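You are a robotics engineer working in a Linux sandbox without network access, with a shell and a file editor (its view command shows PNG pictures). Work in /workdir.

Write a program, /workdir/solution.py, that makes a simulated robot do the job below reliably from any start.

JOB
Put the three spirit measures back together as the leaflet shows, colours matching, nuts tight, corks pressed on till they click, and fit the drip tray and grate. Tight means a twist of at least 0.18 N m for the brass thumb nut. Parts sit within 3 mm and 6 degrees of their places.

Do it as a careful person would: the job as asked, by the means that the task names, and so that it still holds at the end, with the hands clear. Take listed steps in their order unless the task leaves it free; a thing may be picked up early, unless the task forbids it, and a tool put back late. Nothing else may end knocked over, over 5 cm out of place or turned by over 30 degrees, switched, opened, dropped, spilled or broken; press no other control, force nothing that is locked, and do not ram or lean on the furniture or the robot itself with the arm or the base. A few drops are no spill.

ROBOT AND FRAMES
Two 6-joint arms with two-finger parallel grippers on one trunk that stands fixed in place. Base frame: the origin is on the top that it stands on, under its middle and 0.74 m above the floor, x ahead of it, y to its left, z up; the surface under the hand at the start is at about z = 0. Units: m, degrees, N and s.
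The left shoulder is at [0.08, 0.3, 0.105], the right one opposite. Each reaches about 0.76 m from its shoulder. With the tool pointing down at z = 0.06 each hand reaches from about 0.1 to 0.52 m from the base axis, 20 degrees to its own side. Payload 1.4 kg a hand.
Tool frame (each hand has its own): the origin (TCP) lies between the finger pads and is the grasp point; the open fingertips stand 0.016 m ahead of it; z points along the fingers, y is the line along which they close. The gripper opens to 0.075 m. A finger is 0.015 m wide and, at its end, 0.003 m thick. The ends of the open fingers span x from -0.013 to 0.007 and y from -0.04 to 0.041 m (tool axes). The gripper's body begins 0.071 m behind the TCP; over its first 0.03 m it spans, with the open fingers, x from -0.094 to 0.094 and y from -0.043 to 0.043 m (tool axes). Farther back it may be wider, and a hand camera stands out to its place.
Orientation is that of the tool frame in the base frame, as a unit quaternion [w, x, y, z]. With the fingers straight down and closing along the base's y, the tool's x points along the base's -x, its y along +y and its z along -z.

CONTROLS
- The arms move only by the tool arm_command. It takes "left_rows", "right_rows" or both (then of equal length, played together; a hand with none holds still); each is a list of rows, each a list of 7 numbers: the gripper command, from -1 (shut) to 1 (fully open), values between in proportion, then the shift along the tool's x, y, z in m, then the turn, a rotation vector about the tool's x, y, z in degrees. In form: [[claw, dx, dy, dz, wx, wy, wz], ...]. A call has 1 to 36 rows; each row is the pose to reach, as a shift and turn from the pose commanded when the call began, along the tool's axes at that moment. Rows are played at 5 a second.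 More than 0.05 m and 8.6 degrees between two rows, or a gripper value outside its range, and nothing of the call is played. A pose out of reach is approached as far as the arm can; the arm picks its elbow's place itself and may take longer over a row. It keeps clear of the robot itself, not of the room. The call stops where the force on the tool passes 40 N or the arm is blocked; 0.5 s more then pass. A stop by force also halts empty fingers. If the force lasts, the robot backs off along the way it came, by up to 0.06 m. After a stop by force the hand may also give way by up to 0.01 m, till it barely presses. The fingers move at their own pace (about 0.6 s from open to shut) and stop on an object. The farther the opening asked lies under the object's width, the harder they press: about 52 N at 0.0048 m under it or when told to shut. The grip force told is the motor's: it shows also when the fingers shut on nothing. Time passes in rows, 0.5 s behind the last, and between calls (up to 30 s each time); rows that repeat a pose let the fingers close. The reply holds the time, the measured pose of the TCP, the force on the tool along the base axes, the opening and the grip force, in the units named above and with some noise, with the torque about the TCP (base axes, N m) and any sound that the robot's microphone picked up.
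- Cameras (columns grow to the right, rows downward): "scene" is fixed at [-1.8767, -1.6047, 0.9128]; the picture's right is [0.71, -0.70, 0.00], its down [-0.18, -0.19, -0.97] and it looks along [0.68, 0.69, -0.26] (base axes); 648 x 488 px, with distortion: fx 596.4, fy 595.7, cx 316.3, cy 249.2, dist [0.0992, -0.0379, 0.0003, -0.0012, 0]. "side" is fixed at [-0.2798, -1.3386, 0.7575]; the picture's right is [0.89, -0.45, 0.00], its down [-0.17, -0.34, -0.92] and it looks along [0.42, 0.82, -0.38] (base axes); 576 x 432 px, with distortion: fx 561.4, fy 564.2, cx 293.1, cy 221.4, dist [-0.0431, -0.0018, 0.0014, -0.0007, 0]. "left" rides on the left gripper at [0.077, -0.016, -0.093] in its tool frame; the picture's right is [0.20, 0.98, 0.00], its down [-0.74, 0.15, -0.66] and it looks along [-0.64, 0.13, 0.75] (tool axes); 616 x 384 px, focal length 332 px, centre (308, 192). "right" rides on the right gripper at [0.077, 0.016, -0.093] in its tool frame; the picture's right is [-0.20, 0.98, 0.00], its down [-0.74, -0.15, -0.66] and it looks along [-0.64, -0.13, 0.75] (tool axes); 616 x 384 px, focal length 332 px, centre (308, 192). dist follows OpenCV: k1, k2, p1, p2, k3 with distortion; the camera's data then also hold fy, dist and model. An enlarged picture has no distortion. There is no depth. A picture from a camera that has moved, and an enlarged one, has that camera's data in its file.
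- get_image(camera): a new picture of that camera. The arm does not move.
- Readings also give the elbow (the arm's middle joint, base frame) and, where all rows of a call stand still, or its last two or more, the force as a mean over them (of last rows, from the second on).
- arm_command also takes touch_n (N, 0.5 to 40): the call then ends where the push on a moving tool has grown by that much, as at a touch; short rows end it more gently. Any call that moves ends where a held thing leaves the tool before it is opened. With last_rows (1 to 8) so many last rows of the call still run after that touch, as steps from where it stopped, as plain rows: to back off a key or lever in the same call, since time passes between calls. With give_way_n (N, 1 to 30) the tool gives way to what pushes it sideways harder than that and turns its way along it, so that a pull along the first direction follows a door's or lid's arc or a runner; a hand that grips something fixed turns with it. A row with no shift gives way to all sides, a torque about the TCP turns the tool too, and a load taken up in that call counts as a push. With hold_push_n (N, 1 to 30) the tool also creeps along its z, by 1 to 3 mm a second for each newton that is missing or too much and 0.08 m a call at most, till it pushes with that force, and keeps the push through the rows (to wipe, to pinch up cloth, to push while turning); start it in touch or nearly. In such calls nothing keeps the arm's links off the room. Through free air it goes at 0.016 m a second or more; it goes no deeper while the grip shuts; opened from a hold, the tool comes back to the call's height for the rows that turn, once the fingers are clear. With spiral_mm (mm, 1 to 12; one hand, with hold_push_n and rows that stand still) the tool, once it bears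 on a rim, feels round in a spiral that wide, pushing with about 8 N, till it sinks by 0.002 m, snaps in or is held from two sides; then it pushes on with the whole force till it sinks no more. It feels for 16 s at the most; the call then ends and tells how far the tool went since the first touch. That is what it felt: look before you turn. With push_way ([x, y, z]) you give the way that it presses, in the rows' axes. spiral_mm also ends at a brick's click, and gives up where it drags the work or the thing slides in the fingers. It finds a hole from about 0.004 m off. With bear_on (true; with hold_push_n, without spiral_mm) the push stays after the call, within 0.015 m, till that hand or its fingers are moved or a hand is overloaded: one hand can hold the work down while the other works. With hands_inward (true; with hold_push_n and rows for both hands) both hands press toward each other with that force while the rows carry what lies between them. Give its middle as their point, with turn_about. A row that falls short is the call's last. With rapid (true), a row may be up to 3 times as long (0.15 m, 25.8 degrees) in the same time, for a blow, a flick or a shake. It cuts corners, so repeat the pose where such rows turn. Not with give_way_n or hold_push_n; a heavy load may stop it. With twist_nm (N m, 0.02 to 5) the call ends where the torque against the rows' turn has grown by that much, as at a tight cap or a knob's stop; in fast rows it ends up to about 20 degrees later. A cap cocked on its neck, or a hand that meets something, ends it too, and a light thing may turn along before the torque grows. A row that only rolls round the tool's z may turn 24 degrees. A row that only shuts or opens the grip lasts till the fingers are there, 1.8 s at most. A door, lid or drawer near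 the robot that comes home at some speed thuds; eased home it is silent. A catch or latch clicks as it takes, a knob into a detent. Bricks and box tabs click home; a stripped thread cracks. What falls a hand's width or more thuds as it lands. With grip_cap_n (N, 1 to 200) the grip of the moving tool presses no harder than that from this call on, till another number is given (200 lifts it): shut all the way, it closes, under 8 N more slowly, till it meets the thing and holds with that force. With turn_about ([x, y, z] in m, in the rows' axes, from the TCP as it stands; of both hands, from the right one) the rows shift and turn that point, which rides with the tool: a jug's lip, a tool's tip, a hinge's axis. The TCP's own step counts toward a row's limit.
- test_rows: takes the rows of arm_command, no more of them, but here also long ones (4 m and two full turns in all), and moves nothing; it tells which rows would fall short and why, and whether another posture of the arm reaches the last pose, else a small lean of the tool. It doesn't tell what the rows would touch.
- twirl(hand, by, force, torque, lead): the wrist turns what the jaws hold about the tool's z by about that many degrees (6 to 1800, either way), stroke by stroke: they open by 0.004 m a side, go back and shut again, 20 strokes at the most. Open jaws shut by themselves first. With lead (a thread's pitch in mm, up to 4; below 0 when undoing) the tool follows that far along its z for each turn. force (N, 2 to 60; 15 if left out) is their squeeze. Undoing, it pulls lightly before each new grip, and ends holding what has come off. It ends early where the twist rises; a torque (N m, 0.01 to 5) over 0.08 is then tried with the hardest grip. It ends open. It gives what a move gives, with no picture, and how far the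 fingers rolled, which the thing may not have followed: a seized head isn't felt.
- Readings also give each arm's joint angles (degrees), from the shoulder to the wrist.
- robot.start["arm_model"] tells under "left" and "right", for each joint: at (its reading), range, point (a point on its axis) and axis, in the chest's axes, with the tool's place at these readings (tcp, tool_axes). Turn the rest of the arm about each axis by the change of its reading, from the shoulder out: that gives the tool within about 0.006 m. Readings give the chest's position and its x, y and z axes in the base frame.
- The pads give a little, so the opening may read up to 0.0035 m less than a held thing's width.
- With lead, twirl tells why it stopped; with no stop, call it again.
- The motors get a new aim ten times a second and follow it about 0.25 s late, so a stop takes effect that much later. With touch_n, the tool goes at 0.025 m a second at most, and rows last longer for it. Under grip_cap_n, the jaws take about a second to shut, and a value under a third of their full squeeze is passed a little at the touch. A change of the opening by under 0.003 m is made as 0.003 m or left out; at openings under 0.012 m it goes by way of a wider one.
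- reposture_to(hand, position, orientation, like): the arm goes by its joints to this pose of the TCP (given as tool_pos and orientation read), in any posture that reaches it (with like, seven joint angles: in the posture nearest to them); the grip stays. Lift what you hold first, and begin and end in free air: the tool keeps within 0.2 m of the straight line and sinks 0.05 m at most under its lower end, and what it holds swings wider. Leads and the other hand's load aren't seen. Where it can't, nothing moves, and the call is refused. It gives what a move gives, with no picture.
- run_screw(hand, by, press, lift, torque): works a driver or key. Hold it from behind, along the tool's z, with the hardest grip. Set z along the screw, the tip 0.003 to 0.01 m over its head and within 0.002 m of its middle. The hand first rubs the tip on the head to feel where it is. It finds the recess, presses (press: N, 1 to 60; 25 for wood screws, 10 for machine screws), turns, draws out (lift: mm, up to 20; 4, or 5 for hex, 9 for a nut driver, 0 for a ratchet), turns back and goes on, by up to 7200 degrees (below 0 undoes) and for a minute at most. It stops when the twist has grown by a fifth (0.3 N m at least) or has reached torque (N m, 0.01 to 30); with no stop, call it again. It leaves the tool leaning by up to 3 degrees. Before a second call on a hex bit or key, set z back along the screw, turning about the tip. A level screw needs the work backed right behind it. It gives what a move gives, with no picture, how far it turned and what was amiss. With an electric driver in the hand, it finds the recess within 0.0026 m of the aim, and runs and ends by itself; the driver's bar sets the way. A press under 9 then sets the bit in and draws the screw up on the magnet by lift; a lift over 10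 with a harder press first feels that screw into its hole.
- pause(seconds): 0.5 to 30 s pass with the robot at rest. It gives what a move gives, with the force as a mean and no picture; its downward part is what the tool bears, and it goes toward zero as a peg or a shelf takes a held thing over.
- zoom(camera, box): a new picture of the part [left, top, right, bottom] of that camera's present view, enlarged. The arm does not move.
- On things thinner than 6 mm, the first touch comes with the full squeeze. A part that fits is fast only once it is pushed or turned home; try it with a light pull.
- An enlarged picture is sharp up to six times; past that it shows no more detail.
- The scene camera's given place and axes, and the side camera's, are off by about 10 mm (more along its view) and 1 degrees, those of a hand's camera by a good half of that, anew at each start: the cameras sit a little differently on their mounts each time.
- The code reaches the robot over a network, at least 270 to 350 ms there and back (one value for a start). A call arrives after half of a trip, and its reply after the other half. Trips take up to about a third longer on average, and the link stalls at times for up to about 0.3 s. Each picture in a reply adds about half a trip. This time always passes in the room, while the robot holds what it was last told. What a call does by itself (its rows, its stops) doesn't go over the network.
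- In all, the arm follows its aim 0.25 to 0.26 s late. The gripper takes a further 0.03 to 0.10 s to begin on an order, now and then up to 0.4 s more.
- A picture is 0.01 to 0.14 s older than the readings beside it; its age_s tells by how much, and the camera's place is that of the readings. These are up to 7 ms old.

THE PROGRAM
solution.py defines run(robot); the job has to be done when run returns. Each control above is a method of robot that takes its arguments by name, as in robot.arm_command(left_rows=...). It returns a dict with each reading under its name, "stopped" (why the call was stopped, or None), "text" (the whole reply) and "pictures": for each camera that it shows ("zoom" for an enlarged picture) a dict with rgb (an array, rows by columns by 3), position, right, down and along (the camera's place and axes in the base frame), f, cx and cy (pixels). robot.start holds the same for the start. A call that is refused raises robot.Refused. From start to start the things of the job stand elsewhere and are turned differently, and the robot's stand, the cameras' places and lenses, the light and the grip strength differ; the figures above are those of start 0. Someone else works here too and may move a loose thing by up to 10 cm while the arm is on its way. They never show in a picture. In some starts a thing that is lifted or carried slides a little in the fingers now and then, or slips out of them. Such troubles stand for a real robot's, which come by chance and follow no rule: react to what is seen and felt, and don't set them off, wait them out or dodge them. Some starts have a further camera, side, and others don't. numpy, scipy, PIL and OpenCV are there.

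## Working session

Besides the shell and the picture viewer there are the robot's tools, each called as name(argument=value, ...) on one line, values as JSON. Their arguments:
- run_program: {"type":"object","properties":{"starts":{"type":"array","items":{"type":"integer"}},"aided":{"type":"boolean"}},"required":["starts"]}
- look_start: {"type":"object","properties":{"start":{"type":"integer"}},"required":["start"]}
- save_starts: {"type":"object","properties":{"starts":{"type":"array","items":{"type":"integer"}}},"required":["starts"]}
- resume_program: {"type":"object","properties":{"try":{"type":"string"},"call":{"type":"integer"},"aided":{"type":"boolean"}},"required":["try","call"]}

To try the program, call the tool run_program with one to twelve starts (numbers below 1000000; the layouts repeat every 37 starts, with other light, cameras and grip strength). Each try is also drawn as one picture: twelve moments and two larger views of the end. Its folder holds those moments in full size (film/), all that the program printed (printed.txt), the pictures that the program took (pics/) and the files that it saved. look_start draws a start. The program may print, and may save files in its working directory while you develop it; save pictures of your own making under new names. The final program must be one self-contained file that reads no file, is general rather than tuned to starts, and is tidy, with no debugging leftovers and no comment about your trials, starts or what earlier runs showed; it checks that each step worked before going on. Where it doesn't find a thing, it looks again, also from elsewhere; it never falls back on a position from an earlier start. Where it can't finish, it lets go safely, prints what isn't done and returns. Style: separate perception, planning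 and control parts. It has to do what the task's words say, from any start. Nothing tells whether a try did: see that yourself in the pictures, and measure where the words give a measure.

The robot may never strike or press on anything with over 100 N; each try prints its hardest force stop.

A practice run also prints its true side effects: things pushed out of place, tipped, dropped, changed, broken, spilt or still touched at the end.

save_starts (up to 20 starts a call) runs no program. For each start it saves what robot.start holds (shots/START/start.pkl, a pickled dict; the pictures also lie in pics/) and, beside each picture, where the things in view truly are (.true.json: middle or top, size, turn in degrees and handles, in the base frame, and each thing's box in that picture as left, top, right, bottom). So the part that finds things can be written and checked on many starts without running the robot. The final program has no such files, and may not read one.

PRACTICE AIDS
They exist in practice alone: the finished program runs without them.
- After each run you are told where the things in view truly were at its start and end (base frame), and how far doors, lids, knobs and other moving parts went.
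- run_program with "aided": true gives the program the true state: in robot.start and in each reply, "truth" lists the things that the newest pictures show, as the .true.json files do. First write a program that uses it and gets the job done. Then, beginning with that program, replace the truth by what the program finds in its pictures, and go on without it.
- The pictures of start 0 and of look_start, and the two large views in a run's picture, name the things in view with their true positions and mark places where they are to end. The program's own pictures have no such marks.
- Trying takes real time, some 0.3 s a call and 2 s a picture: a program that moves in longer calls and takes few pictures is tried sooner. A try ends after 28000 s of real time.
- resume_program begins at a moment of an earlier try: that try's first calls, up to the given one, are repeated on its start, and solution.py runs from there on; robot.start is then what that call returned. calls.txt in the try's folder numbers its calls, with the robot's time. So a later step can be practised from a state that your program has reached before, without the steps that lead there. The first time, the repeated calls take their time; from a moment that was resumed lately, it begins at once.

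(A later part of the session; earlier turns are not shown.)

```bash
cd /workdir; ls; wc -l src/*; cat build.sh
```

```text
__pycache__
build.sh
devlib.py
fake.py
lst.py
mont.py
pics
runs
shots
solution.py
src
start0
tmp
   173 src/arm.py
    91 src/calib.py
   144 src/coll.py
    76 src/dev0.py
    80 src/dev1.py
    59 src/dev2.py
    20 src/e1.py
    33 src/e2.py
    23 src/e3.py
    13 src/e4.py
   325 src/find.py
   154 src/geom.py
    11 src/head.py
    38 src/kin.py
    50 src/log.py
   135 src/plan.py
   132 src/scene.py
   178 src/things.py
   253 src/track.py
   312 src/work.py
  2300 total
#!/bin/sh
# usage: build.sh part1 part2 ... (files in src/)
cd /workdir/src; for f in "$@"; do cat $f.py; done > ../solution.py; python3 -m py_compile ../solution.py; date
```

```bash
cd /workdir; cat src/head.py src/geom.py src/coll.py
```

```text
"""Puts the bank of three spirit measures together with two arms and their hand cameras."""
import copy
import itertools

import cv2
import numpy as np
from scipy import ndimage
from scipy.spatial.transform import Rotation

HANDS = ('left', 'right')
UP = np.array([0.0, 0.0, 1.0])


# ---------------------------------------------------------------- geometry

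def unit(v):
    v = np.asarray(v, float)
    return v / (np.linalg.norm(v, axis=-1, keepdims=True) + 1e-12)


def wrap(angle):
    return (angle + np.pi) % (2 * np.pi) - np.pi


def about(axis, angle):
    """The rotation matrices about axis 0, 1 or 2 for an angle or an array of angles."""
    angle = np.asarray(angle, float)
    i, j = (axis + 1) % 3, (axis + 2) % 3
    R = np.zeros(angle.shape + (3, 3))
    R[..., axis, axis] = 1
    R[..., i, i] = R[..., j, j] = np.cos(angle)
    R[..., j, i] = np.sin(angle)
    R[..., i, j] = -np.sin(angle)
    return R


def turn_of(R):
    return Rotation.from_matrix(R).as_rotvec()


def turn_by(vector):
    return Rotation.from_rotvec(vector).as_matrix()


def turn_between(a, b):
    """The smallest rotation that takes direction a to direction b."""
    axis = np.cross(a, b)
    return turn_by(unit(axis) * np.arctan2(np.linalg.norm(axis), np.dot(a, b)))


def heading_of(v):
    return np.arctan2(v[1], v[0])


def corners_of(low, high):
    return np.array(list(itertools.product(*zip(low, high))))


class Pose:
    """A rigid transform, or an array of them: p is the origin, the columns of R are the axes."""

    def __init__(self, p=(0, 0, 0), R=None):
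        self.p = np.array(p, float)
        self.R = np.eye(3) if R is None else np.array(R, float)

    @staticmethod
    def stack(poses):
        return Pose([pose.p for pose in poses], [pose.R for pose in poses])

    def __getitem__(self, index):
        return Pose(self.p[index], self.R[index])

    def __matmul__(self, other):
        if isinstance(other, Pose):
            return Pose(self.p + (self.R @ other.p[..., None])[..., 0], self.R @ other.R)
        return np.asarray(other, float) @ self.R.T + self.p

    def inv(self):
        return Pose(-self.R.T @ self.p, self.R.T)

    def shifted(self, d):
        return Pose(self.p + d, self.R)

    def raised(self, height):
        return self.shifted(height * UP)

    def nudged(self, x, pivot):
        """Shifted by x[:3] and turned by the rotation vector x[3:] about the pivot."""
        turn = turn_by(x[3:])
        return Pose(pivot + turn @ (self.p - pivot) + x[:3], turn @ self.R)

    def offset_from(self, other, pivot):
        """The x for which other.nudged(x, pivot) is this pose."""
        turn = self.R @ other.R.T
        return np.r_[self.p - pivot - turn @ (other.p - pivot), turn_of(turn)]

    def toward(self, other, share):
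        return self.nudged(share * other.offset_from(self, self.p), self.p)


# ---------------------------------------------------------------- kinematics
# Joints: base yaw, shoulder, elbow, wrist pitch, wrist swing, roll (radians, the same senses for both arms).

ARM_BASE = {'left': np.array([0.06, 0.3, 0.105]), 'right': np.array([0.06, -0.3, 0.105])}
SHOULDER, UPPER_ARM, FOREARM = np.array([0.02, 0, 0]), np.array([0, 0, 0.264]), np.array([0.245, 0, 0.06])
WRIST, HAND = np.array([0.074, 0, 0]), np.array([0.044, 0, 0.1663])
TOOL_AT_ZERO = np.array([[0, 0, 1.0], [0, 1, 0], [-1, 0, 0]])
JOINT_LOW = np.radians([-148, -88, -88, -88, -88, -118])
JOINT_HIGH = np.radians([148, 118, 80, 88, 88, 118])


def arm_frames(hand, q):
    """For joint angles (..., 6): the places of shoulder, elbow, wrist, swing joint and TCP, and the link axes."""
    q = np.asarray(q, float)
    base = about(2, q[..., 0])
    upper, fore, wrist = (base @ about(1, q[..., 1:n].sum(-1)) for n in (2, 3, 4))
    tool = wrist @ about(2, q[..., 4]) @ about(0, q[..., 5]) @ TOOL_AT_ZERO
    steps = [ARM_BASE[hand] + base @ SHOULDER, upper @ UPPER_ARM, fore @ FOREARM, wrist @ WRIST, tool @ HAND]
    return np.cumsum(steps, axis=0), (base, upper, fore, wrist, tool)


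def forward(hand, q):
    places, axes = arm_frames(hand, q)
    return Pose(places[-1], axes[-1])


def jacobian(hand, q):
    """How the TCP shifts and the tool turns for a small turn of each joint."""
    places, (base, _, _, wrist, tool) = arm_frames(hand, q)
    axes = np.array([UP, base[:, 1], base[:, 1], base[:, 1], wrist[:, 2], tool[:, 2]])
    on_axis = np.array([ARM_BASE[hand], *places[:4], places[3]])
    return np.vstack([np.cross(axes, places[-1] - on_axis).T, axes.T])


def inverse(hand, p, R):
    """Joint angles for tool places (..., 3) and orientations (..., 3, 3); NaN where the arm is too short."""
    w = p - R @ HAND - ARM_BASE[hand]
    yaw = np.arctan2(w[..., 1], w[..., 0])
    rest = about(2, -yaw) @ R @ TOOL_AT_ZERO.T
    swing = np.arcsin(np.clip(rest[..., 1, 0], -1, 1))
    pitch = np.arctan2(-rest[..., 2, 0], rest[..., 0, 0])
    rest = about(2, -swing) @ about(1, -pitch) @ rest
    out = np.hypot(w[..., 0], w[..., 1]) - SHOULDER[0] - WRIST[0] * np.cos(pitch)
    up = w[..., 2] + WRIST[0] * np.sin(pitch)
    span, upper = np.hypot(out, up), UPPER_ARM[2]
    cosine = (upper ** 2 + span ** 2 - FOREARM @ FOREARM) / (2 * upper * span)
    shoulder = np.arctan2(out, up) - np.arccos(np.where(np.abs(cosine) < 1, cosine, np.nan))
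    fore = np.arctan2(FOREARM[2], FOREARM[0]) - np.arctan2(up - upper * np.cos(shoulder), out - upper * np.sin(shoulder))
    roll = np.arctan2(rest[..., 2, 1], rest[..., 1, 1])
    return np.stack([yaw, shoulder, fore - shoulder, pitch - fore, swing, roll], axis=-1)


def joint_room(q):
    """Degrees to the nearest joint limit; far below zero where there is no solution."""
    return np.degrees(np.nan_to_num(np.minimum(q - JOINT_LOW, JOINT_HIGH - q).min(-1), nan=-9))


def tool_axes(heading, lean):
    """Fingers down and closing level, the camera facing 'heading', the fingertips leaning that way by 'lean'."""
    return about(2, heading) @ about(1, np.pi / 2 - np.asarray(lean)) @ TOOL_AT_ZERO


def mirrored(hand, degrees):
    """Joint angles for either hand from those of the right one."""
    return np.radians(degrees) * ((-1, 1, 1, 1, -1, -1) if hand == 'left' else 1)


# ---------------------------------------------------------------- planning: room and paths

FINGER_BALLS = np.array([       # x, distance outside the pad, z, radius (tool axes)
    [-0.003, 0.0015, 0.012, 0.004], [-0.005, 0.002, 0.005, 0.005], [-0.012, 0.002, -0.002, 0.005],
    [-0.003, 0.002, -0.003, 0.005], [-0.006, 0.004, -0.013, 0.007], [-0.020, 0.004, -0.015, 0.007],
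    [-0.007, 0.008, -0.029, 0.010], [-0.028, 0.008, -0.031, 0.010], [-0.008, 0.011, -0.047, 0.013],
    [-0.032, 0.011, -0.047, 0.013], [-0.052, 0.011, -0.049, 0.013], [-0.009, 0.012, -0.066, 0.015],
    [-0.034, 0.012, -0.066, 0.015], [-0.058, 0.012, -0.066, 0.015], [-0.080, 0.012, -0.070, 0.015]])
BODY_BALLS = np.array(
    [[x, y, -0.086, 0.017] for x in (-0.011, -0.034, -0.057, -0.079) for y in (-0.028, 0.0, 0.028)]
    + [[-0.044, 0.0, z, 0.032] for z in (-0.115, -0.14, -0.166)])
CAMERA_BALLS = np.array([[0.0, 0.003, -0.122, 0.008], [0.02, 0.007, -0.117, 0.008], [0.04, 0.011, -0.112, 0.008],
                         [0.06, 0.014, -0.107, 0.008], [0.085, 0.018, -0.103, 0.022]])
TRUNK_POSTS = [(0.0, 0.0, 0.049, 0.042), (0.0, 0.0, 0.041, 0.1)]
TRUNK_BALLS = np.array([[-0.37 * z, 0.0, 0.1 + z, 0.026] for z in np.arange(0, 0.45, 0.025)] + [[-0.13, 0.0, 0.63, 0.1]])
ARM_RADIUS = 0.044          # of the base column and the upper arm, as the hand has to respect them


def side_of(hand):
    return 1 if hand == 'right' else -1


def hand_balls(hand, gap, load=None):
    """Balls (x, y, z, radius) in the tool frame that cover the hand and what it holds."""
    finger = FINGER_BALLS + (0, gap / 2, 0, 0)
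    balls = [finger, finger * (1, -1, 1, 1), BODY_BALLS, CAMERA_BALLS * (1, side_of(hand), 1, 1)]
    return np.vstack(balls if load is None else balls + [load])


def arm_balls(hand, q, balls):
    """Centres (n, m, 3) and radii (m) of the hand's balls and of those that cover the arm, for postures (n, 6)."""
    (shoulder, elbow, wrist, swing, tcp), axes = arm_frames(hand, q)
    crook = elbow + axes[2] @ (0.04, 0, 0.06)
    links = [(shoulder + (elbow - shoulder) * t, 0.04) for t in (0.4, 0.6, 0.8, 1.0)]
    links += [(crook + (wrist - crook) * t, 0.036) for t in (0.0, 0.25, 0.5, 0.75, 1.0)]
    links += [((wrist + swing) / 2, 0.038), (swing + axes[3] @ (0, 0, 0.055), 0.036)]
    centres = np.concatenate([tcp[:, None] + balls[:, :3] @ axes[4].swapaxes(1, 2),
                              np.stack([centre for centre, _ in links], axis=1)], axis=1)
    return centres, np.r_[balls[:, 3], [radius for _, radius in links]]


def own_clearance(hand, q, centres, radii):
    """The least gap between the hand's balls and the arm's own base column and upper arm."""
    places, axes = arm_frames(hand, q)
    along, rel = axes[1][:, None, :, 2], centres - places[0][:, None]
    upper = np.linalg.norm(rel - along * (rel * along).sum(-1, keepdims=True).clip(0, UPPER_ARM[2]), axis=-1)
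    rel = centres - ARM_BASE[hand]
    column = np.linalg.norm(rel - UP * rel[..., 2:].clip(None, 0), axis=-1)
    return (np.minimum(upper, column) - radii).min(1) - ARM_RADIUS


class Obstacles:
    """The room and the upright cylinders, boxes and balls that an arm has to keep clear of."""

    def __init__(self, room=None):
        self.room, self.posts, self.boxes, self.balls = room, list(TRUNK_POSTS), [], TRUNK_BALLS

    def add_post(self, x, y, radius, top):
        self.posts.append((x, y, radius, top))

    def add_box(self, pose, low, high):
        self.boxes.append((pose, np.add(low, high) / 2, np.subtract(high, low) / 2))

    def distance(self, points):
        """From each point (..., 3) to the nearest obstacle."""
        shape, points = points.shape[:-1], points.reshape(-1, 3).astype(np.float32)
        x, y, radius, top = np.array(self.posts, np.float32).T
        out, up = np.hypot(points[:, :1] - x, points[:, 1:2] - y) - radius, points[:, 2:] - top
        nearest = (np.hypot(out.clip(0), up.clip(0)) + np.maximum(out, up).clip(None, 0)).min(1)
        for pose, middle, half in self.boxes:
            out = np.abs((points - pose.p) @ pose.R - middle) - half
            nearest = np.minimum(nearest, np.linalg.norm(out.clip(0), axis=1) + out.max(1).clip(None, 0))
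        centres, radii = self.balls[:, :3].astype(np.float32), self.balls[:, 3].astype(np.float32)
        squared = (points ** 2).sum(1)[:, None] - 2 * points @ centres.T + (centres ** 2).sum(1)
        nearest = np.minimum(nearest, (np.sqrt(squared.clip(0)) - radii).min(1))
        if self.room:
            nearest = np.minimum(nearest, self.room.distance(points))
        return nearest.reshape(shape)

    def clearance(self, hand, q, balls, table_margin=0.0):
        """The least gap between the arm and the obstacles or the table, for postures (n, 6).

        Near the fingertips the table counts as table_margin farther away, so that they may go down to it."""
        q = np.atleast_2d(q)
        valid = joint_room(q) > 0
        gaps = np.full(len(q), -1.0)
        if valid.any():
            centres, radii = arm_balls(hand, q[valid], balls)
            near_tips = np.r_[balls[:, 2] > -0.035, np.zeros(len(radii) - len(balls), bool)]
            above_table = centres[..., 2] + table_margin * near_tips
            gaps[valid] = np.minimum((np.minimum(self.distance(centres), above_table) - radii).min(1),
                                     own_clearance(hand, q[valid], centres[:, :len(balls)], balls[:, 3]))
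        return gaps


JOINT_LEVER = np.array([0.45, 0.45, 0.35, 0.3, 0.3, 0.25])     # rough travel of the hand (m) per radian


def travel(a, b):
    return np.linalg.norm((np.asarray(b) - a) * JOINT_LEVER, axis=-1)


def plan_path(hand, start, goal, obstacles, balls, margin=0.025):
    """Corners of a joint path from start to goal. Close to its ends it may be as tight as they are."""
    ends = np.clip([start, goal], JOINT_LOW + 1e-3, JOINT_HIGH - 1e-3)
    allowed = np.minimum(obstacles.clearance(hand, ends, balls), margin) - 0.002

    def is_free(a, b):
        q = np.linspace(a, b, int(travel(a, b) / 0.012) + 2)
        need = np.minimum(margin, np.minimum(allowed[0] + 0.15 * travel(ends[0], q), allowed[1] + 0.15 * travel(ends[1], q)))
        return (obstacles.clearance(hand, q, balls) >= need).all()

    def shortened(path):
        kept = [0]
        while kept[-1] < len(path) - 1:
            kept.append(next(j for j in range(len(path) - 1, kept[-1], -1)
                             if j == kept[-1] + 1 or is_free(path[kept[-1]], path[j])))
        return [path[i] for i in kept]

    if is_free(*ends):
        return list(ends)
    random = np.random.default_rng(0)
    middle = ends.mean(0)
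    lifts = [np.radians([0, -s, -e, 0, 0, 0]) for s, e in ((12, 0), (12, 12), (30, 0), (25, 20), (45, 5))]
    routes = [[middle + lift] for lift in lifts] + [[ends[0] + a, ends[1] + b] for a in lifts for b in lifts]
    routes += [[end + lift] for end in ends for lift in lifts]
    for route in sorted(([ends[0], *via, ends[1]] for via in routes), key=lambda r: travel(r[:-1], r[1:]).sum()):
        if all(is_free(a, b) for a, b in zip(route, route[1:])):
            return shortened(route)
    trees = [[[ends[0]]], [[ends[1]]]]
    for attempt in range(1200):
        grown, other = trees[attempt % 2], trees[1 - attempt % 2]
        aim = ends[0] + random.uniform(-0.2, 1.2) * (ends[1] - ends[0]) + random.normal(size=6) * 0.5
        branch = min(grown, key=lambda b: travel(b[-1], aim))
        tip = branch[-1] + (aim - branch[-1]) * min(1, 0.12 / travel(branch[-1], aim))
        if is_free(branch[-1], tip):
            grown.append(branch + [tip])
            link = min(other, key=lambda b: travel(b[-1], tip))
            if is_free(tip, link[-1]):
                path = grown[-1] + link[::-1]
                return shortened(path[::-1] if attempt % 2 else path)
    return None
```

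```bash
cd /workdir; cat src/track.py src/things.py
```

```text
# ---------------------------------------------------------------- perception: fitting shapes to pictures

SLACK = 0.0003              # a solid does not hide what lies this little under its skin
EDGE_CONTRAST = 0.05        # change of log colour per pixel that counts as half an edge


class Shape:
    """Edge samples of a rigid thing, and the solids that may hide them."""

    def __init__(self):
        self.rows = np.zeros((0, 8))    # point, tangent, signed radius of a rounded edge, weight
        self.boxes = []                 # low corner, high corner
        self.posts = []                 # x, y, radius, bottom, top

    def _add(self, points, tangents, radius, weight):
        ones = np.ones((len(points), 1))
        self.rows = np.vstack([self.rows, np.hstack([points, tangents * ones, radius * ones, weight * ones])])

    def line(self, a, b, radius=0.0, step=0.003, weight=1.0, taper=0.0):
        a, b = np.array(a, float), np.array(b, float)
        n = max(2, round(np.linalg.norm(b - a) / step))
        share = (np.arange(n)[:, None] + 0.5) / n
        for side in (1, -1) if radius else (0,):
            self._add(a + share * (b - a), unit(b - a), side * (radius + taper * share), weight)

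    def outline(self, corners, **options):
        for a, b in zip(corners, np.roll(corners, 1, axis=0)):
            self.line(a, b, **options)

    def circle(self, radius, z, x=0.0, y=0.0, step=0.002, weight=1.0):
        t = np.linspace(0, 2 * np.pi, max(12, round(2 * np.pi * radius / step)), endpoint=False)
        self._add(np.c_[x + radius * np.cos(t), y + radius * np.sin(t), z + 0 * t],
                  np.c_[-np.sin(t), np.cos(t), 0 * t], 0.0, weight)

    def cylinder(self, radius, bottom, top, x=0.0, y=0.0, step=0.002, rims=(1, 1), weight=1.0):
        self.line((x, y, bottom), (x, y, top), radius, step, weight)
        for z, rim in zip((bottom, top), rims):
            if rim:
                self.circle(radius, z, x, y, step, weight * rim)
        self.posts.append((x, y, radius, bottom, top))

    def turned(self, profile, rings, step=0.0012):
        """A round body from its outer profile of (radius, z), with rings of (radius, z, weight) that show on it."""
        for (r0, z0), (r1, z1) in zip(profile, profile[1:]):
            if z1 - z0 > 2 * step:
                self.line((0, 0, z0), (0, 0, z1), r0, step, taper=r1 - r0)
            slices = 1 + int(abs(r1 - r0) / 0.0007) if z1 > z0 else 0
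            for a, b in zip(np.arange(slices) / max(slices, 1), np.arange(1, slices + 1) / max(slices, 1)):
                radius = min(r0 + (r1 - r0) * a, r0 + (r1 - r0) * b)
                self.posts.append((0, 0, radius, z0 + (z1 - z0) * a - SLACK * (a > 0), z0 + (z1 - z0) * b + SLACK * (b < 1)))
        for radius, z, weight in rings:
            self.circle(radius, z, step=step, weight=weight)
        return self

    def box(self, low, high, rounding=0.0, step=0.003, weight=1.0):
        ends = np.array([np.add(low, rounding), np.subtract(high, rounding)])
        for axis in range(3):
            if weight and ends[1, axis] - ends[0, axis] > step:
                for i, j in ((0, 0), (0, 1), (1, 0), (1, 1)):
                    a = np.empty(3)
                    a[axis], a[axis - 1], a[axis - 2] = ends[0, axis], ends[i, axis - 1], ends[j, axis - 2]
                    b = a.copy()
                    b[axis] = ends[1, axis]
                    self.line(a, b, rounding, step, weight)
        self.boxes.append((np.add(low, 0.3 * rounding), np.subtract(high, 0.3 * rounding)))

    def include(self, other, at, weight=1.0):
        rows = other.rows.copy()
        rows[:, :3] += at
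        rows[:, 7] *= weight
        self.rows = np.vstack([self.rows, rows[rows[:, 7] > 0]])
        self.boxes += [(low + at, high + at) for low, high in other.boxes]
        self.posts += [(x + at[0], y + at[1], r, z0 + at[2], z1 + at[2]) for x, y, r, z0, z1 in other.posts]

    def edges(self, eye):
        """Where the samples lie as seen from the eye: rounded edges move out to their silhouette."""
        points, tangents, radius = self.rows[:, :3], self.rows[:, 3:6], self.rows[:, 6:7]
        across = np.cross(tangents, points - eye)
        distance = np.linalg.norm(across, axis=1, keepdims=True) + 1e-9
        sine = np.clip(radius / distance, -0.9, 0.9)
        across /= distance
        return points + radius * (across * np.sqrt(1 - sine ** 2) + np.cross(tangents, across) * sine)

    def hides(self, points, eye):
        """Which of the points the solids hide from the eye."""
        ray = eye - points
        ray[np.abs(ray) < 1e-9] = 1e-9
        hidden = np.zeros(len(points), bool)
        for low, high in self.boxes:
            t0, t1 = (low + SLACK - points) / ray, (high - SLACK - points) / ray
            hidden |= np.minimum(t0, t1).max(1).clip(0) < np.maximum(t0, t1).min(1).clip(None, 1)
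        flat = (ray[:, :2] ** 2).sum(1)
        for x, y, radius, bottom, top in self.posts:
            rel = points[:, :2] - (x, y)
            middle = -(rel * ray[:, :2]).sum(1) / flat
            half = np.sqrt(np.maximum(middle ** 2 - ((rel ** 2).sum(1) - (radius - SLACK) ** 2) / flat, 0))
            t0, t1 = (bottom + SLACK - points[:, 2]) / ray[:, 2], (top - SLACK - points[:, 2]) / ray[:, 2]
            hidden |= (np.maximum(middle - half, np.minimum(t0, t1)).clip(0)
                       < np.minimum(middle + half, np.maximum(t0, t1)).clip(None, 1))
        return hidden


class Picture:
    """One picture with its lens; 'camera' is the camera's pose in whichever frame the caller works in."""

    def __init__(self, data, camera):
        self.rgb = np.asarray(data['rgb'])[:, :, :3]
        self.f, self.centre = data['f'], np.array([data['cx'], data['cy']]) - 0.5
        self.size = np.array(self.rgb.shape[1::-1])
        self.camera, self.maps = camera, {}
        self.blocked = np.zeros(self.rgb.shape[:2], np.uint8)
        self.tone = np.log(cv2.GaussianBlur(self.rgb.astype(np.float32), (0, 0), 0.7) + 20)

    def project(self, points):
        local = self.camera.inv() @ points
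        depth = np.maximum(local[..., 2:], 1e-3)
        return self.centre + self.f * local[..., :2] / depth

    def ray(self, pixels):
        xy = (np.asarray(pixels, float) - self.centre) / self.f
        return np.concatenate([xy, np.ones(xy.shape[:-1] + (1,))], axis=-1) @ self.camera.R.T

    def on_level(self, pixels, z):
        ray = self.ray(pixels)
        return self.camera.p + ray * ((z - self.camera.p[2]) / ray[..., 2:])

    def shows(self, pixels, border=3):
        """Which of the pixels lie in the picture and clear of the hand."""
        inside = ((pixels >= border) & (pixels <= self.size - 1 - border)).all(-1)
        u, v = np.clip(pixels, 0, self.size - 1).round().astype(int).T
        return inside & (self.blocked[v, u].T == 0)

    def block(self, points, grow=0.0):
        """Marks the outline of a convex body, given by its corners, as hidden."""
        local = self.camera.inv() @ points
        local = local[local[:, 2] > 0.005]
        if len(local) > 2:
            pixels = np.clip(self.centre + self.f * local[:, :2] / local[:, 2:], -2e4, 2e4)
            hull = cv2.convexHull(pixels.round().astype(np.int32))
            cv2.fillConvexPoly(self.blocked, hull, 1)
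            cv2.polylines(self.blocked, [hull], True, 1, 3 + round(2 * grow * self.f / local[:, 2].mean()))

    def sample(self, image, pixels):
        pixels = pixels.astype(np.float32)
        return cv2.remap(image, pixels[..., 0], pixels[..., 1], cv2.INTER_LINEAR, borderMode=cv2.BORDER_REPLICATE)

    def edge_strength(self, pixels, normals, reach):
        """Contrast across each sample's edge at whole steps from -reach to reach along its normal."""
        steps = np.arange(-reach - 1, reach + 2)[None, :, None]
        line = pixels[:, None] + steps * normals[:, None]
        along = normals[:, None, ::-1] * (1.3, -1.3)
        profile = sum(self.sample(self.tone, line + k * along) for k in (-1, 0, 1)) / 3
        strength = np.linalg.norm(profile[:, 2:] - profile[:, :-2], axis=2) / 2
        return strength * self.shows(line[:, 1:-1].reshape(-1, 2), 1).reshape(strength.shape)

    def edge_maps(self, scale):
        """At that scale, for eight directions, how much each pixel looks like an edge across that direction."""
        if scale not in self.maps:
            tone = cv2.resize(self.tone, None, fx=scale, fy=scale, interpolation=cv2.INTER_AREA)
            gx, gy = cv2.Sobel(tone, -1, 1, 0) / 8, cv2.Sobel(tone, -1, 0, 1) / 8
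            xx, xy, yy = (gx * gx).sum(2), (gx * gy).sum(2), (gy * gy).sum(2)
            angles = np.arange(8, dtype=np.float32)[:, None, None] * np.float32(np.pi / 8)
            across = np.sqrt(np.abs(xx * np.cos(angles) ** 2 + xy * np.sin(2 * angles) + yy * np.sin(angles) ** 2))
            strength = np.maximum(across - np.roll(across, 4, axis=0), 0)
            self.maps[scale] = strength / (strength + EDGE_CONTRAST)
        size = self.maps[scale].shape[:0:-1]
        clear = cv2.resize(self.blocked.astype(np.float32), size, interpolation=cv2.INTER_AREA) == 0
        return [cv2.GaussianBlur(np.where(clear, edges, np.float32(0.15)), (0, 0), 1.0) for edges in self.maps[scale]]

    def view_of(self, shape, pose):
        """The visible edge samples of a shape: indices, points, pixels and unit normals in the picture."""
        eye = pose.inv() @ self.camera.p
        local = shape.edges(eye)
        points = pose @ local
        pixels = self.project(points)
        index = np.flatnonzero(self.shows(pixels) & ((points - self.camera.p) @ self.camera.R[:, 2] > 0.02))
        index = index[~shape.hides(local[index], eye)]
        tangents = unit(self.project(points[index] + 1e-4 * shape.rows[index, 3:6] @ pose.R.T) - pixels[index])
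        return index, points[index], pixels[index], tangents[:, ::-1] * (1, -1)


def best_shift(picture, shape, poses, reach):
    """Of the poses, each moved across the view by up to reach (m), the one whose edges fit the picture best."""
    depth = max(0.03, (picture.camera.inv() @ (poses[0] @ shape.rows[:, :3].mean(0)))[2])
    span = reach * picture.f / depth
    scale = 0.75 ** max(0, round(np.log(24 / span) / np.log(0.75)))
    k = int(span * scale) + 1
    maps = [np.pad(edges, k + 1, constant_values=0.15) for edges in picture.edge_maps(scale)]
    dv, du = np.mgrid[-k:k + 1, -k:k + 1]
    best = (0.0, poses[0])
    for pose in poses:
        index, _, pixels, normals = picture.view_of(shape, pose)
        bins = np.round(np.arctan2(normals[:, 1], normals[:, 0]) * 8 / np.pi).astype(int) % 8
        score = np.zeros(du.shape, np.float32)
        for (u, v), b, w in zip(((pixels + 0.5) * scale + 0.5).round().astype(int), bins, shape.rows[index, 7]):
            score += w * maps[b][v:v + 2 * k + 1, u:u + 2 * k + 1]
        score *= (1 - 0.1 * (du ** 2 + dv ** 2) / k ** 2) / (shape.rows[index, 7].sum() + 10)
        if len(index) >= 8 and score.max() > best[0]:
            shift = np.array([du.flat[score.argmax()], dv.flat[score.argmax()]]) * depth / picture.f / scale
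            best = (score.max(), pose.shifted(picture.camera.R[:, :2] @ shift))
    return best[1]


def match_edges(picture, shape, pose, blur):
    """Pairs each visible sample with the picture's likeliest edge within about 'blur' pixels."""
    index, points, pixels, normals = picture.view_of(shape, pose)
    if not len(index):
        return index, points, pixels, normals, np.zeros(0), np.zeros(0)
    reach = int(2.5 * blur) + 2
    strength = picture.edge_strength(pixels, normals, reach)
    before, here, after = strength[:, :-2], strength[:, 1:-1], strength[:, 2:]
    peak = (here >= before) & (here > after) & (before > 0) & (after > 0)
    offsets = np.arange(1 - reach, reach) + 0.5 * (before - after) / np.minimum(before + after - 2 * here, -1e-6)
    odds = peak * here ** 2 / (here ** 2 + EDGE_CONTRAST ** 2) * np.exp(-0.5 * (np.where(peak, offsets, 0) / blur) ** 2)
    best = (np.arange(len(index)), odds.argmax(1))
    return index, points, pixels, normals, np.where(odds[best] > 0, offsets[best], 0), odds[best]


class Fit:
    """A fitted pose, what the pictures alone tell about it, and the share of the shape's edges that were found."""

    def __init__(self, pose, pivot, information, support, count):
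        self.pose, self.pivot, self.information, self.support, self.count = pose, pivot, information, support, count


def fit_shape(pictures, shape, guess, spread, pivot=None, reach=0.0, starts=None, blur=0.0015):
    """Fits a shape's pose to pictures. The guess holds within 'spread' (six deviations or their covariance).

    With a reach, it first seeks that far round the starts, or round the guess."""
    pivot = guess.p if pivot is None else pivot
    spread = np.asarray(spread, float)
    prior = np.linalg.inv(spread if spread.ndim == 2 else np.diag(spread ** 2))
    starts = starts or [guess]
    pose = best_shift(pictures[0], shape, starts, reach) if reach else starts[0]
    for share in (1, 1, 0.7, 0.5, 0.35, 0.25, 0.15, 0, 0, 0):
        information, pull, found, total, count = np.zeros((6, 6)), np.zeros(6), 0.0, 1e-9, 0
        for picture in pictures:
            pixel = np.linalg.norm(pose @ shape.rows[:, :3].mean(0) - picture.camera.p) / picture.f
            width = max(share * blur / pixel, 0.00025 / pixel, 1.0)
            index, points, pixels, normals, offsets, odds = match_edges(picture, shape, pose, width)
            local = picture.camera.inv() @ points
            slope = np.c_[normals, -(normals * local[:, :2]).sum(1) / local[:, 2]] * picture.f / local[:, 2:]
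            slope = slope @ picture.camera.R.T
            jacobian = np.c_[slope, np.cross(points - pivot, slope)]
            weight = odds * shape.rows[index, 7]
            information += jacobian.T @ (jacobian * weight[:, None]) / (2 * width) ** 2
            pull += jacobian.T @ (weight * offsets) / (2 * width) ** 2
            found, total, count = found + weight.sum(), total + shape.rows[index, 7].sum(), count + len(index)
        step = np.linalg.solve(information + prior, pull - prior @ pose.offset_from(guess, pivot))
        pose = pose.nudged(step, pivot)
    return Fit(pose, pivot, information, found / total, count)


# ---------------------------------------------------------------- the things of the job
# Station frame: the origin is on the table under the green rod, x points to the back, y to the red rod.

COLOURS = ('red', 'green', 'yellow')
ROD_Y = {'red': 0.085, 'green': 0.0, 'yellow': -0.085}
ROD_TOP = {'red': 0.1877, 'green': 0.2017, 'yellow': 0.2217}
PIN_LENGTH, THREAD_LENGTH = 0.0245, 0.01
PLATE_LOW, PLATE_HIGH = (-0.102, -0.1342, 0.0), (0.039, 0.1342, 0.004)
BEAM_LOW, BEAM_HIGH = (-0.0276, -0.1243, 0.0518), (0.0276, 0.1243, 0.0764)
SEAT_RADIUS, SEAT_TOP = 0.01524, 0.0928
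RIB_TOP, TRAY_X = 0.0081, -0.0698
CORNERS = ((1, 1), (1, -1), (-1, -1), (-1, 1))


def rod_shape(colour):
    top = ROD_TOP[colour]
    thread = top - PIN_LENGTH - THREAD_LENGTH
    shape = Shape()
    shape.cylinder(SEAT_RADIUS, BEAM_HIGH[2], 0.0895, rims=(0.5, 1))
    shape.circle(0.0134, SEAT_TOP)
    shape.posts.append((0, 0, 0.0134, 0.0895, SEAT_TOP))
    shape.cylinder(0.00397, SEAT_TOP, thread, rims=(0, 0), step=0.0025)
    shape.cylinder(0.00394, thread, top - PIN_LENGTH, rims=(0, 0), weight=0.5)
    shape.cylinder(0.0028, top - 0.023, top - 0.0013, rims=(0, 0.5), step=0.0015)
    shape.circle(0.002, top)
    return shape


def base_shape():
    """The station with nothing on it."""
    shape = Shape()
    shape.box(PLATE_LOW, PLATE_HIGH, weight=0)
    (front, right, _), (back, left, top) = PLATE_LOW, PLATE_HIGH
    for x in (front, back):
        shape.line((x, right + 0.008, top), (x, left - 0.008, top), step=0.006)
    shape.box(BEAM_LOW, BEAM_HIGH, rounding=0.0016, step=0.004)
    for side in (1, -1):
        shape.line((front + 0.008, side * left, top), (back - 0.008, side * left, top), step=0.004)
        shape.box((-0.02, side * 0.11 - 0.008, 0), (0.02, side * 0.11 + 0.008, BEAM_LOW[2]), weight=0)
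        for x, y, half in ((TRAY_X, 0.113, (0.014, 0.0017)), (-0.1003, 0.075, (0.0017, 0.014)),
                           (-0.0393, 0.075, (0.0017, 0.014))):
            middle = np.array([x, side * y])
            shape.box((*middle - half, top), (*middle + half, RIB_TOP), step=0.0042)
    for colour, y in ROD_Y.items():
        shape.include(rod_shape(colour), np.array([0, y, 0]))
        shape.outline([(-0.0282, y + 0.019 + i * 0.0082, 0.0638 + j * 0.00745) for i, j in CORNERS])
        shape.line((-0.028, y, 0.0597), (-0.046, y, 0.0597), 0.0039)
        shape.box((-0.052, y - 0.003, 0.045), (-0.027, y + 0.003, 0.063), weight=0)
    return shape


# Fingers, in the tool frame, with y counted outward from the pad.
FINGER_EDGES = np.array([
    [[3.3, 0, 16], [-7.4, 0, 16.1]], [[-7.4, 0, 16.1], [-23.7, 0, -2.1]], [[3.3, 0, 16], [3.6, 2.2, 16.5]],
    [[3.6, 3.1, 15.6], [3.8, 7.7, -11.3]], [[3.8, 7.7, -11.3], [2.3, 13.1, -22.6]]]) / 1000
FINGER_HULLS = [np.array(corners) / 1000 for corners in (
    [[3.5, 0, 16.5], [-7.5, 0, 16.5], [3.6, 3.2, 16.5], [-7.5, 3.2, 16.5],
     [3.8, 0, -11], [3.8, 7.8, -11], [-32, 0, -11], [-32, 7.8, -11]],
    [[3.8, 0, -11], [3.8, 7.8, -11], [-32, 0, -11], [-32, 7.8, -11],
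     [3.8, 2, -70], [3.8, 25, -70], [0, 27, -48], [-85, 2, -70], [-85, 25, -70]])]
PALM_HULL = corners_of((-0.094, -0.045, -0.1), (0.007, 0.045, -0.068))
FINGER_TIP = np.array([[0.0033, 0, 0.016], [-0.0074, 0, 0.016]])
FULL_OPENING = 0.075


def fingers_shape(gap):
    shape = Shape()
    for side in (1, -1):
        for a, b in (FINGER_EDGES + (0, gap / 2, 0)) * (1, side, 1):
            shape.line(a, b, step=0.0015)
    return shape


def nominal_mount(hand):
    """The hand camera's pose in the tool frame, as built."""
    side = side_of(hand)
    right, along = unit([-0.2022 * side, 0.9793, 0]), unit([-0.6428, -0.1327 * side, 0.7545])
    return Pose((0.0775, 0.016 * side, -0.0935), np.c_[right, np.cross(along, right), along])


class Kind:
    """A sort of part. Its frame stands in the middle of its foot, z up as it sits when fitted.

    grasps are tool poses in that frame, symmetries the poses in which the part looks the same, and rests the
    ways it can lie on the table. It is held by a place 'width' wide, with 'squeeze' newtons."""

    def __init__(self, name, colour, shape, half_size, height, width, squeeze, grasps, symmetries, rests):
        self.name, self.colour, self.shape, self.half_size, self.height = name, colour, shape, np.array(half_size), height
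        self.width, self.squeeze, self.rests = width, squeeze, rests
        self.grasps, self.symmetries = Pose.stack(grasps), Pose.stack(symmetries)
        self.round = half_size[0] == half_size[1]
        self.middle = np.array([0, 0, height / 2])
        around = np.radians(np.arange(0, 360, 30 if self.round else 90) + 45)
        rim = np.c_[np.cos(around), np.sin(around)] * half_size * (1.04 if self.round else 2 ** 0.5)
        self.hull = np.array([(x, y, z) for x, y in rim for z in (0, height)])
        cells = [max(1, round(size / 0.016)) for size in (2 * half_size[0], 2 * half_size[1], height)]
        grid = itertools.product(*[(np.arange(n) + 0.5) / n - 0.5 for n in cells])
        self.cells = np.array([c for c in grid if not self.round or np.hypot(*c[:2]) < 0.4]) * (*2 * self.half_size, height)
        self.cells += self.middle
        self.cell_radius = min(0.011, 0.7 * height)


def grasp_at(point, heading, lean, floor, depth=0.009):
    """The tool with the given point between its pads, raised where its tips would reach below 'floor'."""
    tool = Pose(point, tool_axes(heading, lean)) @ Pose((0.003, 0, -depth))
    return tool.raised(max(0.0, floor - (tool @ FINGER_TIP)[:, 2].min()))


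def round_kind(name, colour, profile, rings, squeeze, hold, floor, depth=0.009, reversible=True):
    radius, height = np.max(profile, axis=0)
    grasps = [grasp_at((0, 0, hold), 0, lean, floor, depth) for lean in LEANS]
    turned_over = Pose((0, 0, height), about(1, np.pi))
    spins = [Pose(R=about(2, spin)) for spin in np.radians(np.arange(0, 360, 10))]
    rests = [Pose(), Pose((-height / 2, 0, radius), about(1, np.pi / 2))] + [turned_over] * (not reversible)
    return Kind(name, colour, Shape().turned(profile, rings), (radius, radius), height, 2 * radius, squeeze, grasps,
                spins, rests)


def drum_kind(name, colour, radius, height, chamfer, hole, squeeze, floor):
    low, high = chamfer, height - chamfer
    rings = [(radius, low, 1), (radius, high, 1), (radius - chamfer, height, 0.4), (radius - chamfer, 0, 0.4),
             (hole, height, 1), (hole, 0, 1)]
    profile = [(radius - chamfer, 0), (radius, low), (radius, high), (radius - chamfer, height)]
    return round_kind(name, colour, profile, rings, squeeze, height / 2, floor)


def tube_kind(colour, height):
    radius = 0.01975
    rings = [(radius, z, weight) for edge, weight in ((0, 0.3), (BAND[0], 1), (BAND[1], 1)) for z in (edge, height - edge)]
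    return round_kind(colour + ' tube', colour, [(radius, 0), (radius, height)], rings, 20, height - 0.02, 0.01, depth=0.005)


def head_kind(colour):
    profile = [(0.015, 0), (0.015, 0.002), (0.0152, 0.004), (0.0152, 0.0064), (0.0215, 0.0064), (0.0215, 0.0194), (0.0209, 0.02)]
    rings = [(0.0215, 0.007, 1), (0.0215, 0.0194, 1), (0.0209, 0.02, 0.4), (0.0056, 0.02, 1), (0.0145, 0, 0.3)]
    return round_kind(colour + ' head', colour, profile, rings, 30, 0.0135, 0.005, reversible=False)


def cork_kind():
    profile = [(0.0105, 0), (0.0114, 0.001), (0.0114, 0.0181), (0.0087, 0.03)]
    rings = [(0.0114, 0.001, 1), (0.0114, 0.0181, 0.5), (0.0087, 0.03, 1), (0.0042, 0, 1), (0.0028, 0.03, 1)]
    return round_kind('cork', 'tan', profile, rings, 200, 0.011, 0.002, reversible=False)


def long_kind(name, shape, half_size, height, holds, floor):
    grasps = [grasp_at(hold, side * np.pi / 2, lean, floor) for hold in holds for side in (1, -1)
              for lean in LEANS[np.abs(LEANS) < 0.7]]
    return Kind(name, None, shape, half_size, height, 0.003, 200, grasps, [Pose(), Pose(R=about(2, np.pi))], [Pose()])


def tray_kind():
    shape = Shape()
    shape.box((-0.0272, -0.11, 0), (0.0272, 0.11, 0.0173), rounding=0.0013, step=0.004)
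    shape.outline([(0.025 * i, 0.1072 * j, 0.0173) for i, j in CORNERS], step=0.004, weight=0.3)
    return long_kind('tray', shape, (0.0272, 0.11), 0.0173, [(-0.026, 0, 0.013)], 0.0065)


def grate_kind():
    shape = Shape()
    for x in np.arange(-2, 3) * 0.01018:
        shape.box((x - 0.00255, -0.1055, 0.01), (x + 0.00255, 0.1055, 0.0128), weight=0)
        shape.outline([(x + 0.00255 * i, 0.1055 * j, 0.0128) for i, j in CORNERS], step=0.005)
    for y in (0.042, -0.042):
        shape.box((-0.0015, y - 0.0118, 0.0128), (0.0015, y + 0.0118, 0.026), step=0.002)
    return long_kind('grate', shape, (0.023, 0.1055), 0.026, [(0, 0.04, 0.021)], 0.0145)


SPIGOT, TRAY_FLOOR = 0.0064, 0.003
BAND = (0.0108, 0.0154)         # of a tube, from either end
LEANS = np.radians(np.arange(-175, 181, 5))
RING = drum_kind('ring', 'orange', 0.022, 0.008, 0.0007, 0.0157, 8, 0.001)
FLOAT = drum_kind('float', 'blue', 0.0105, 0.0171, 0.0006, 0.00585, 25, 0.003)
NUT = drum_kind('nut', 'yellow', 0.0132, 0.012, 0.0006, 0.0052, 25, 0.0025)
TUBES = {colour: tube_kind(colour, height) for colour, height in zip(COLOURS, (0.055, 0.069, 0.089))}
HEADS = {colour: head_kind(colour) for colour in COLOURS}
CORK, TRAY, GRATE = cork_kind(), tray_kind(), grate_kind()
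```

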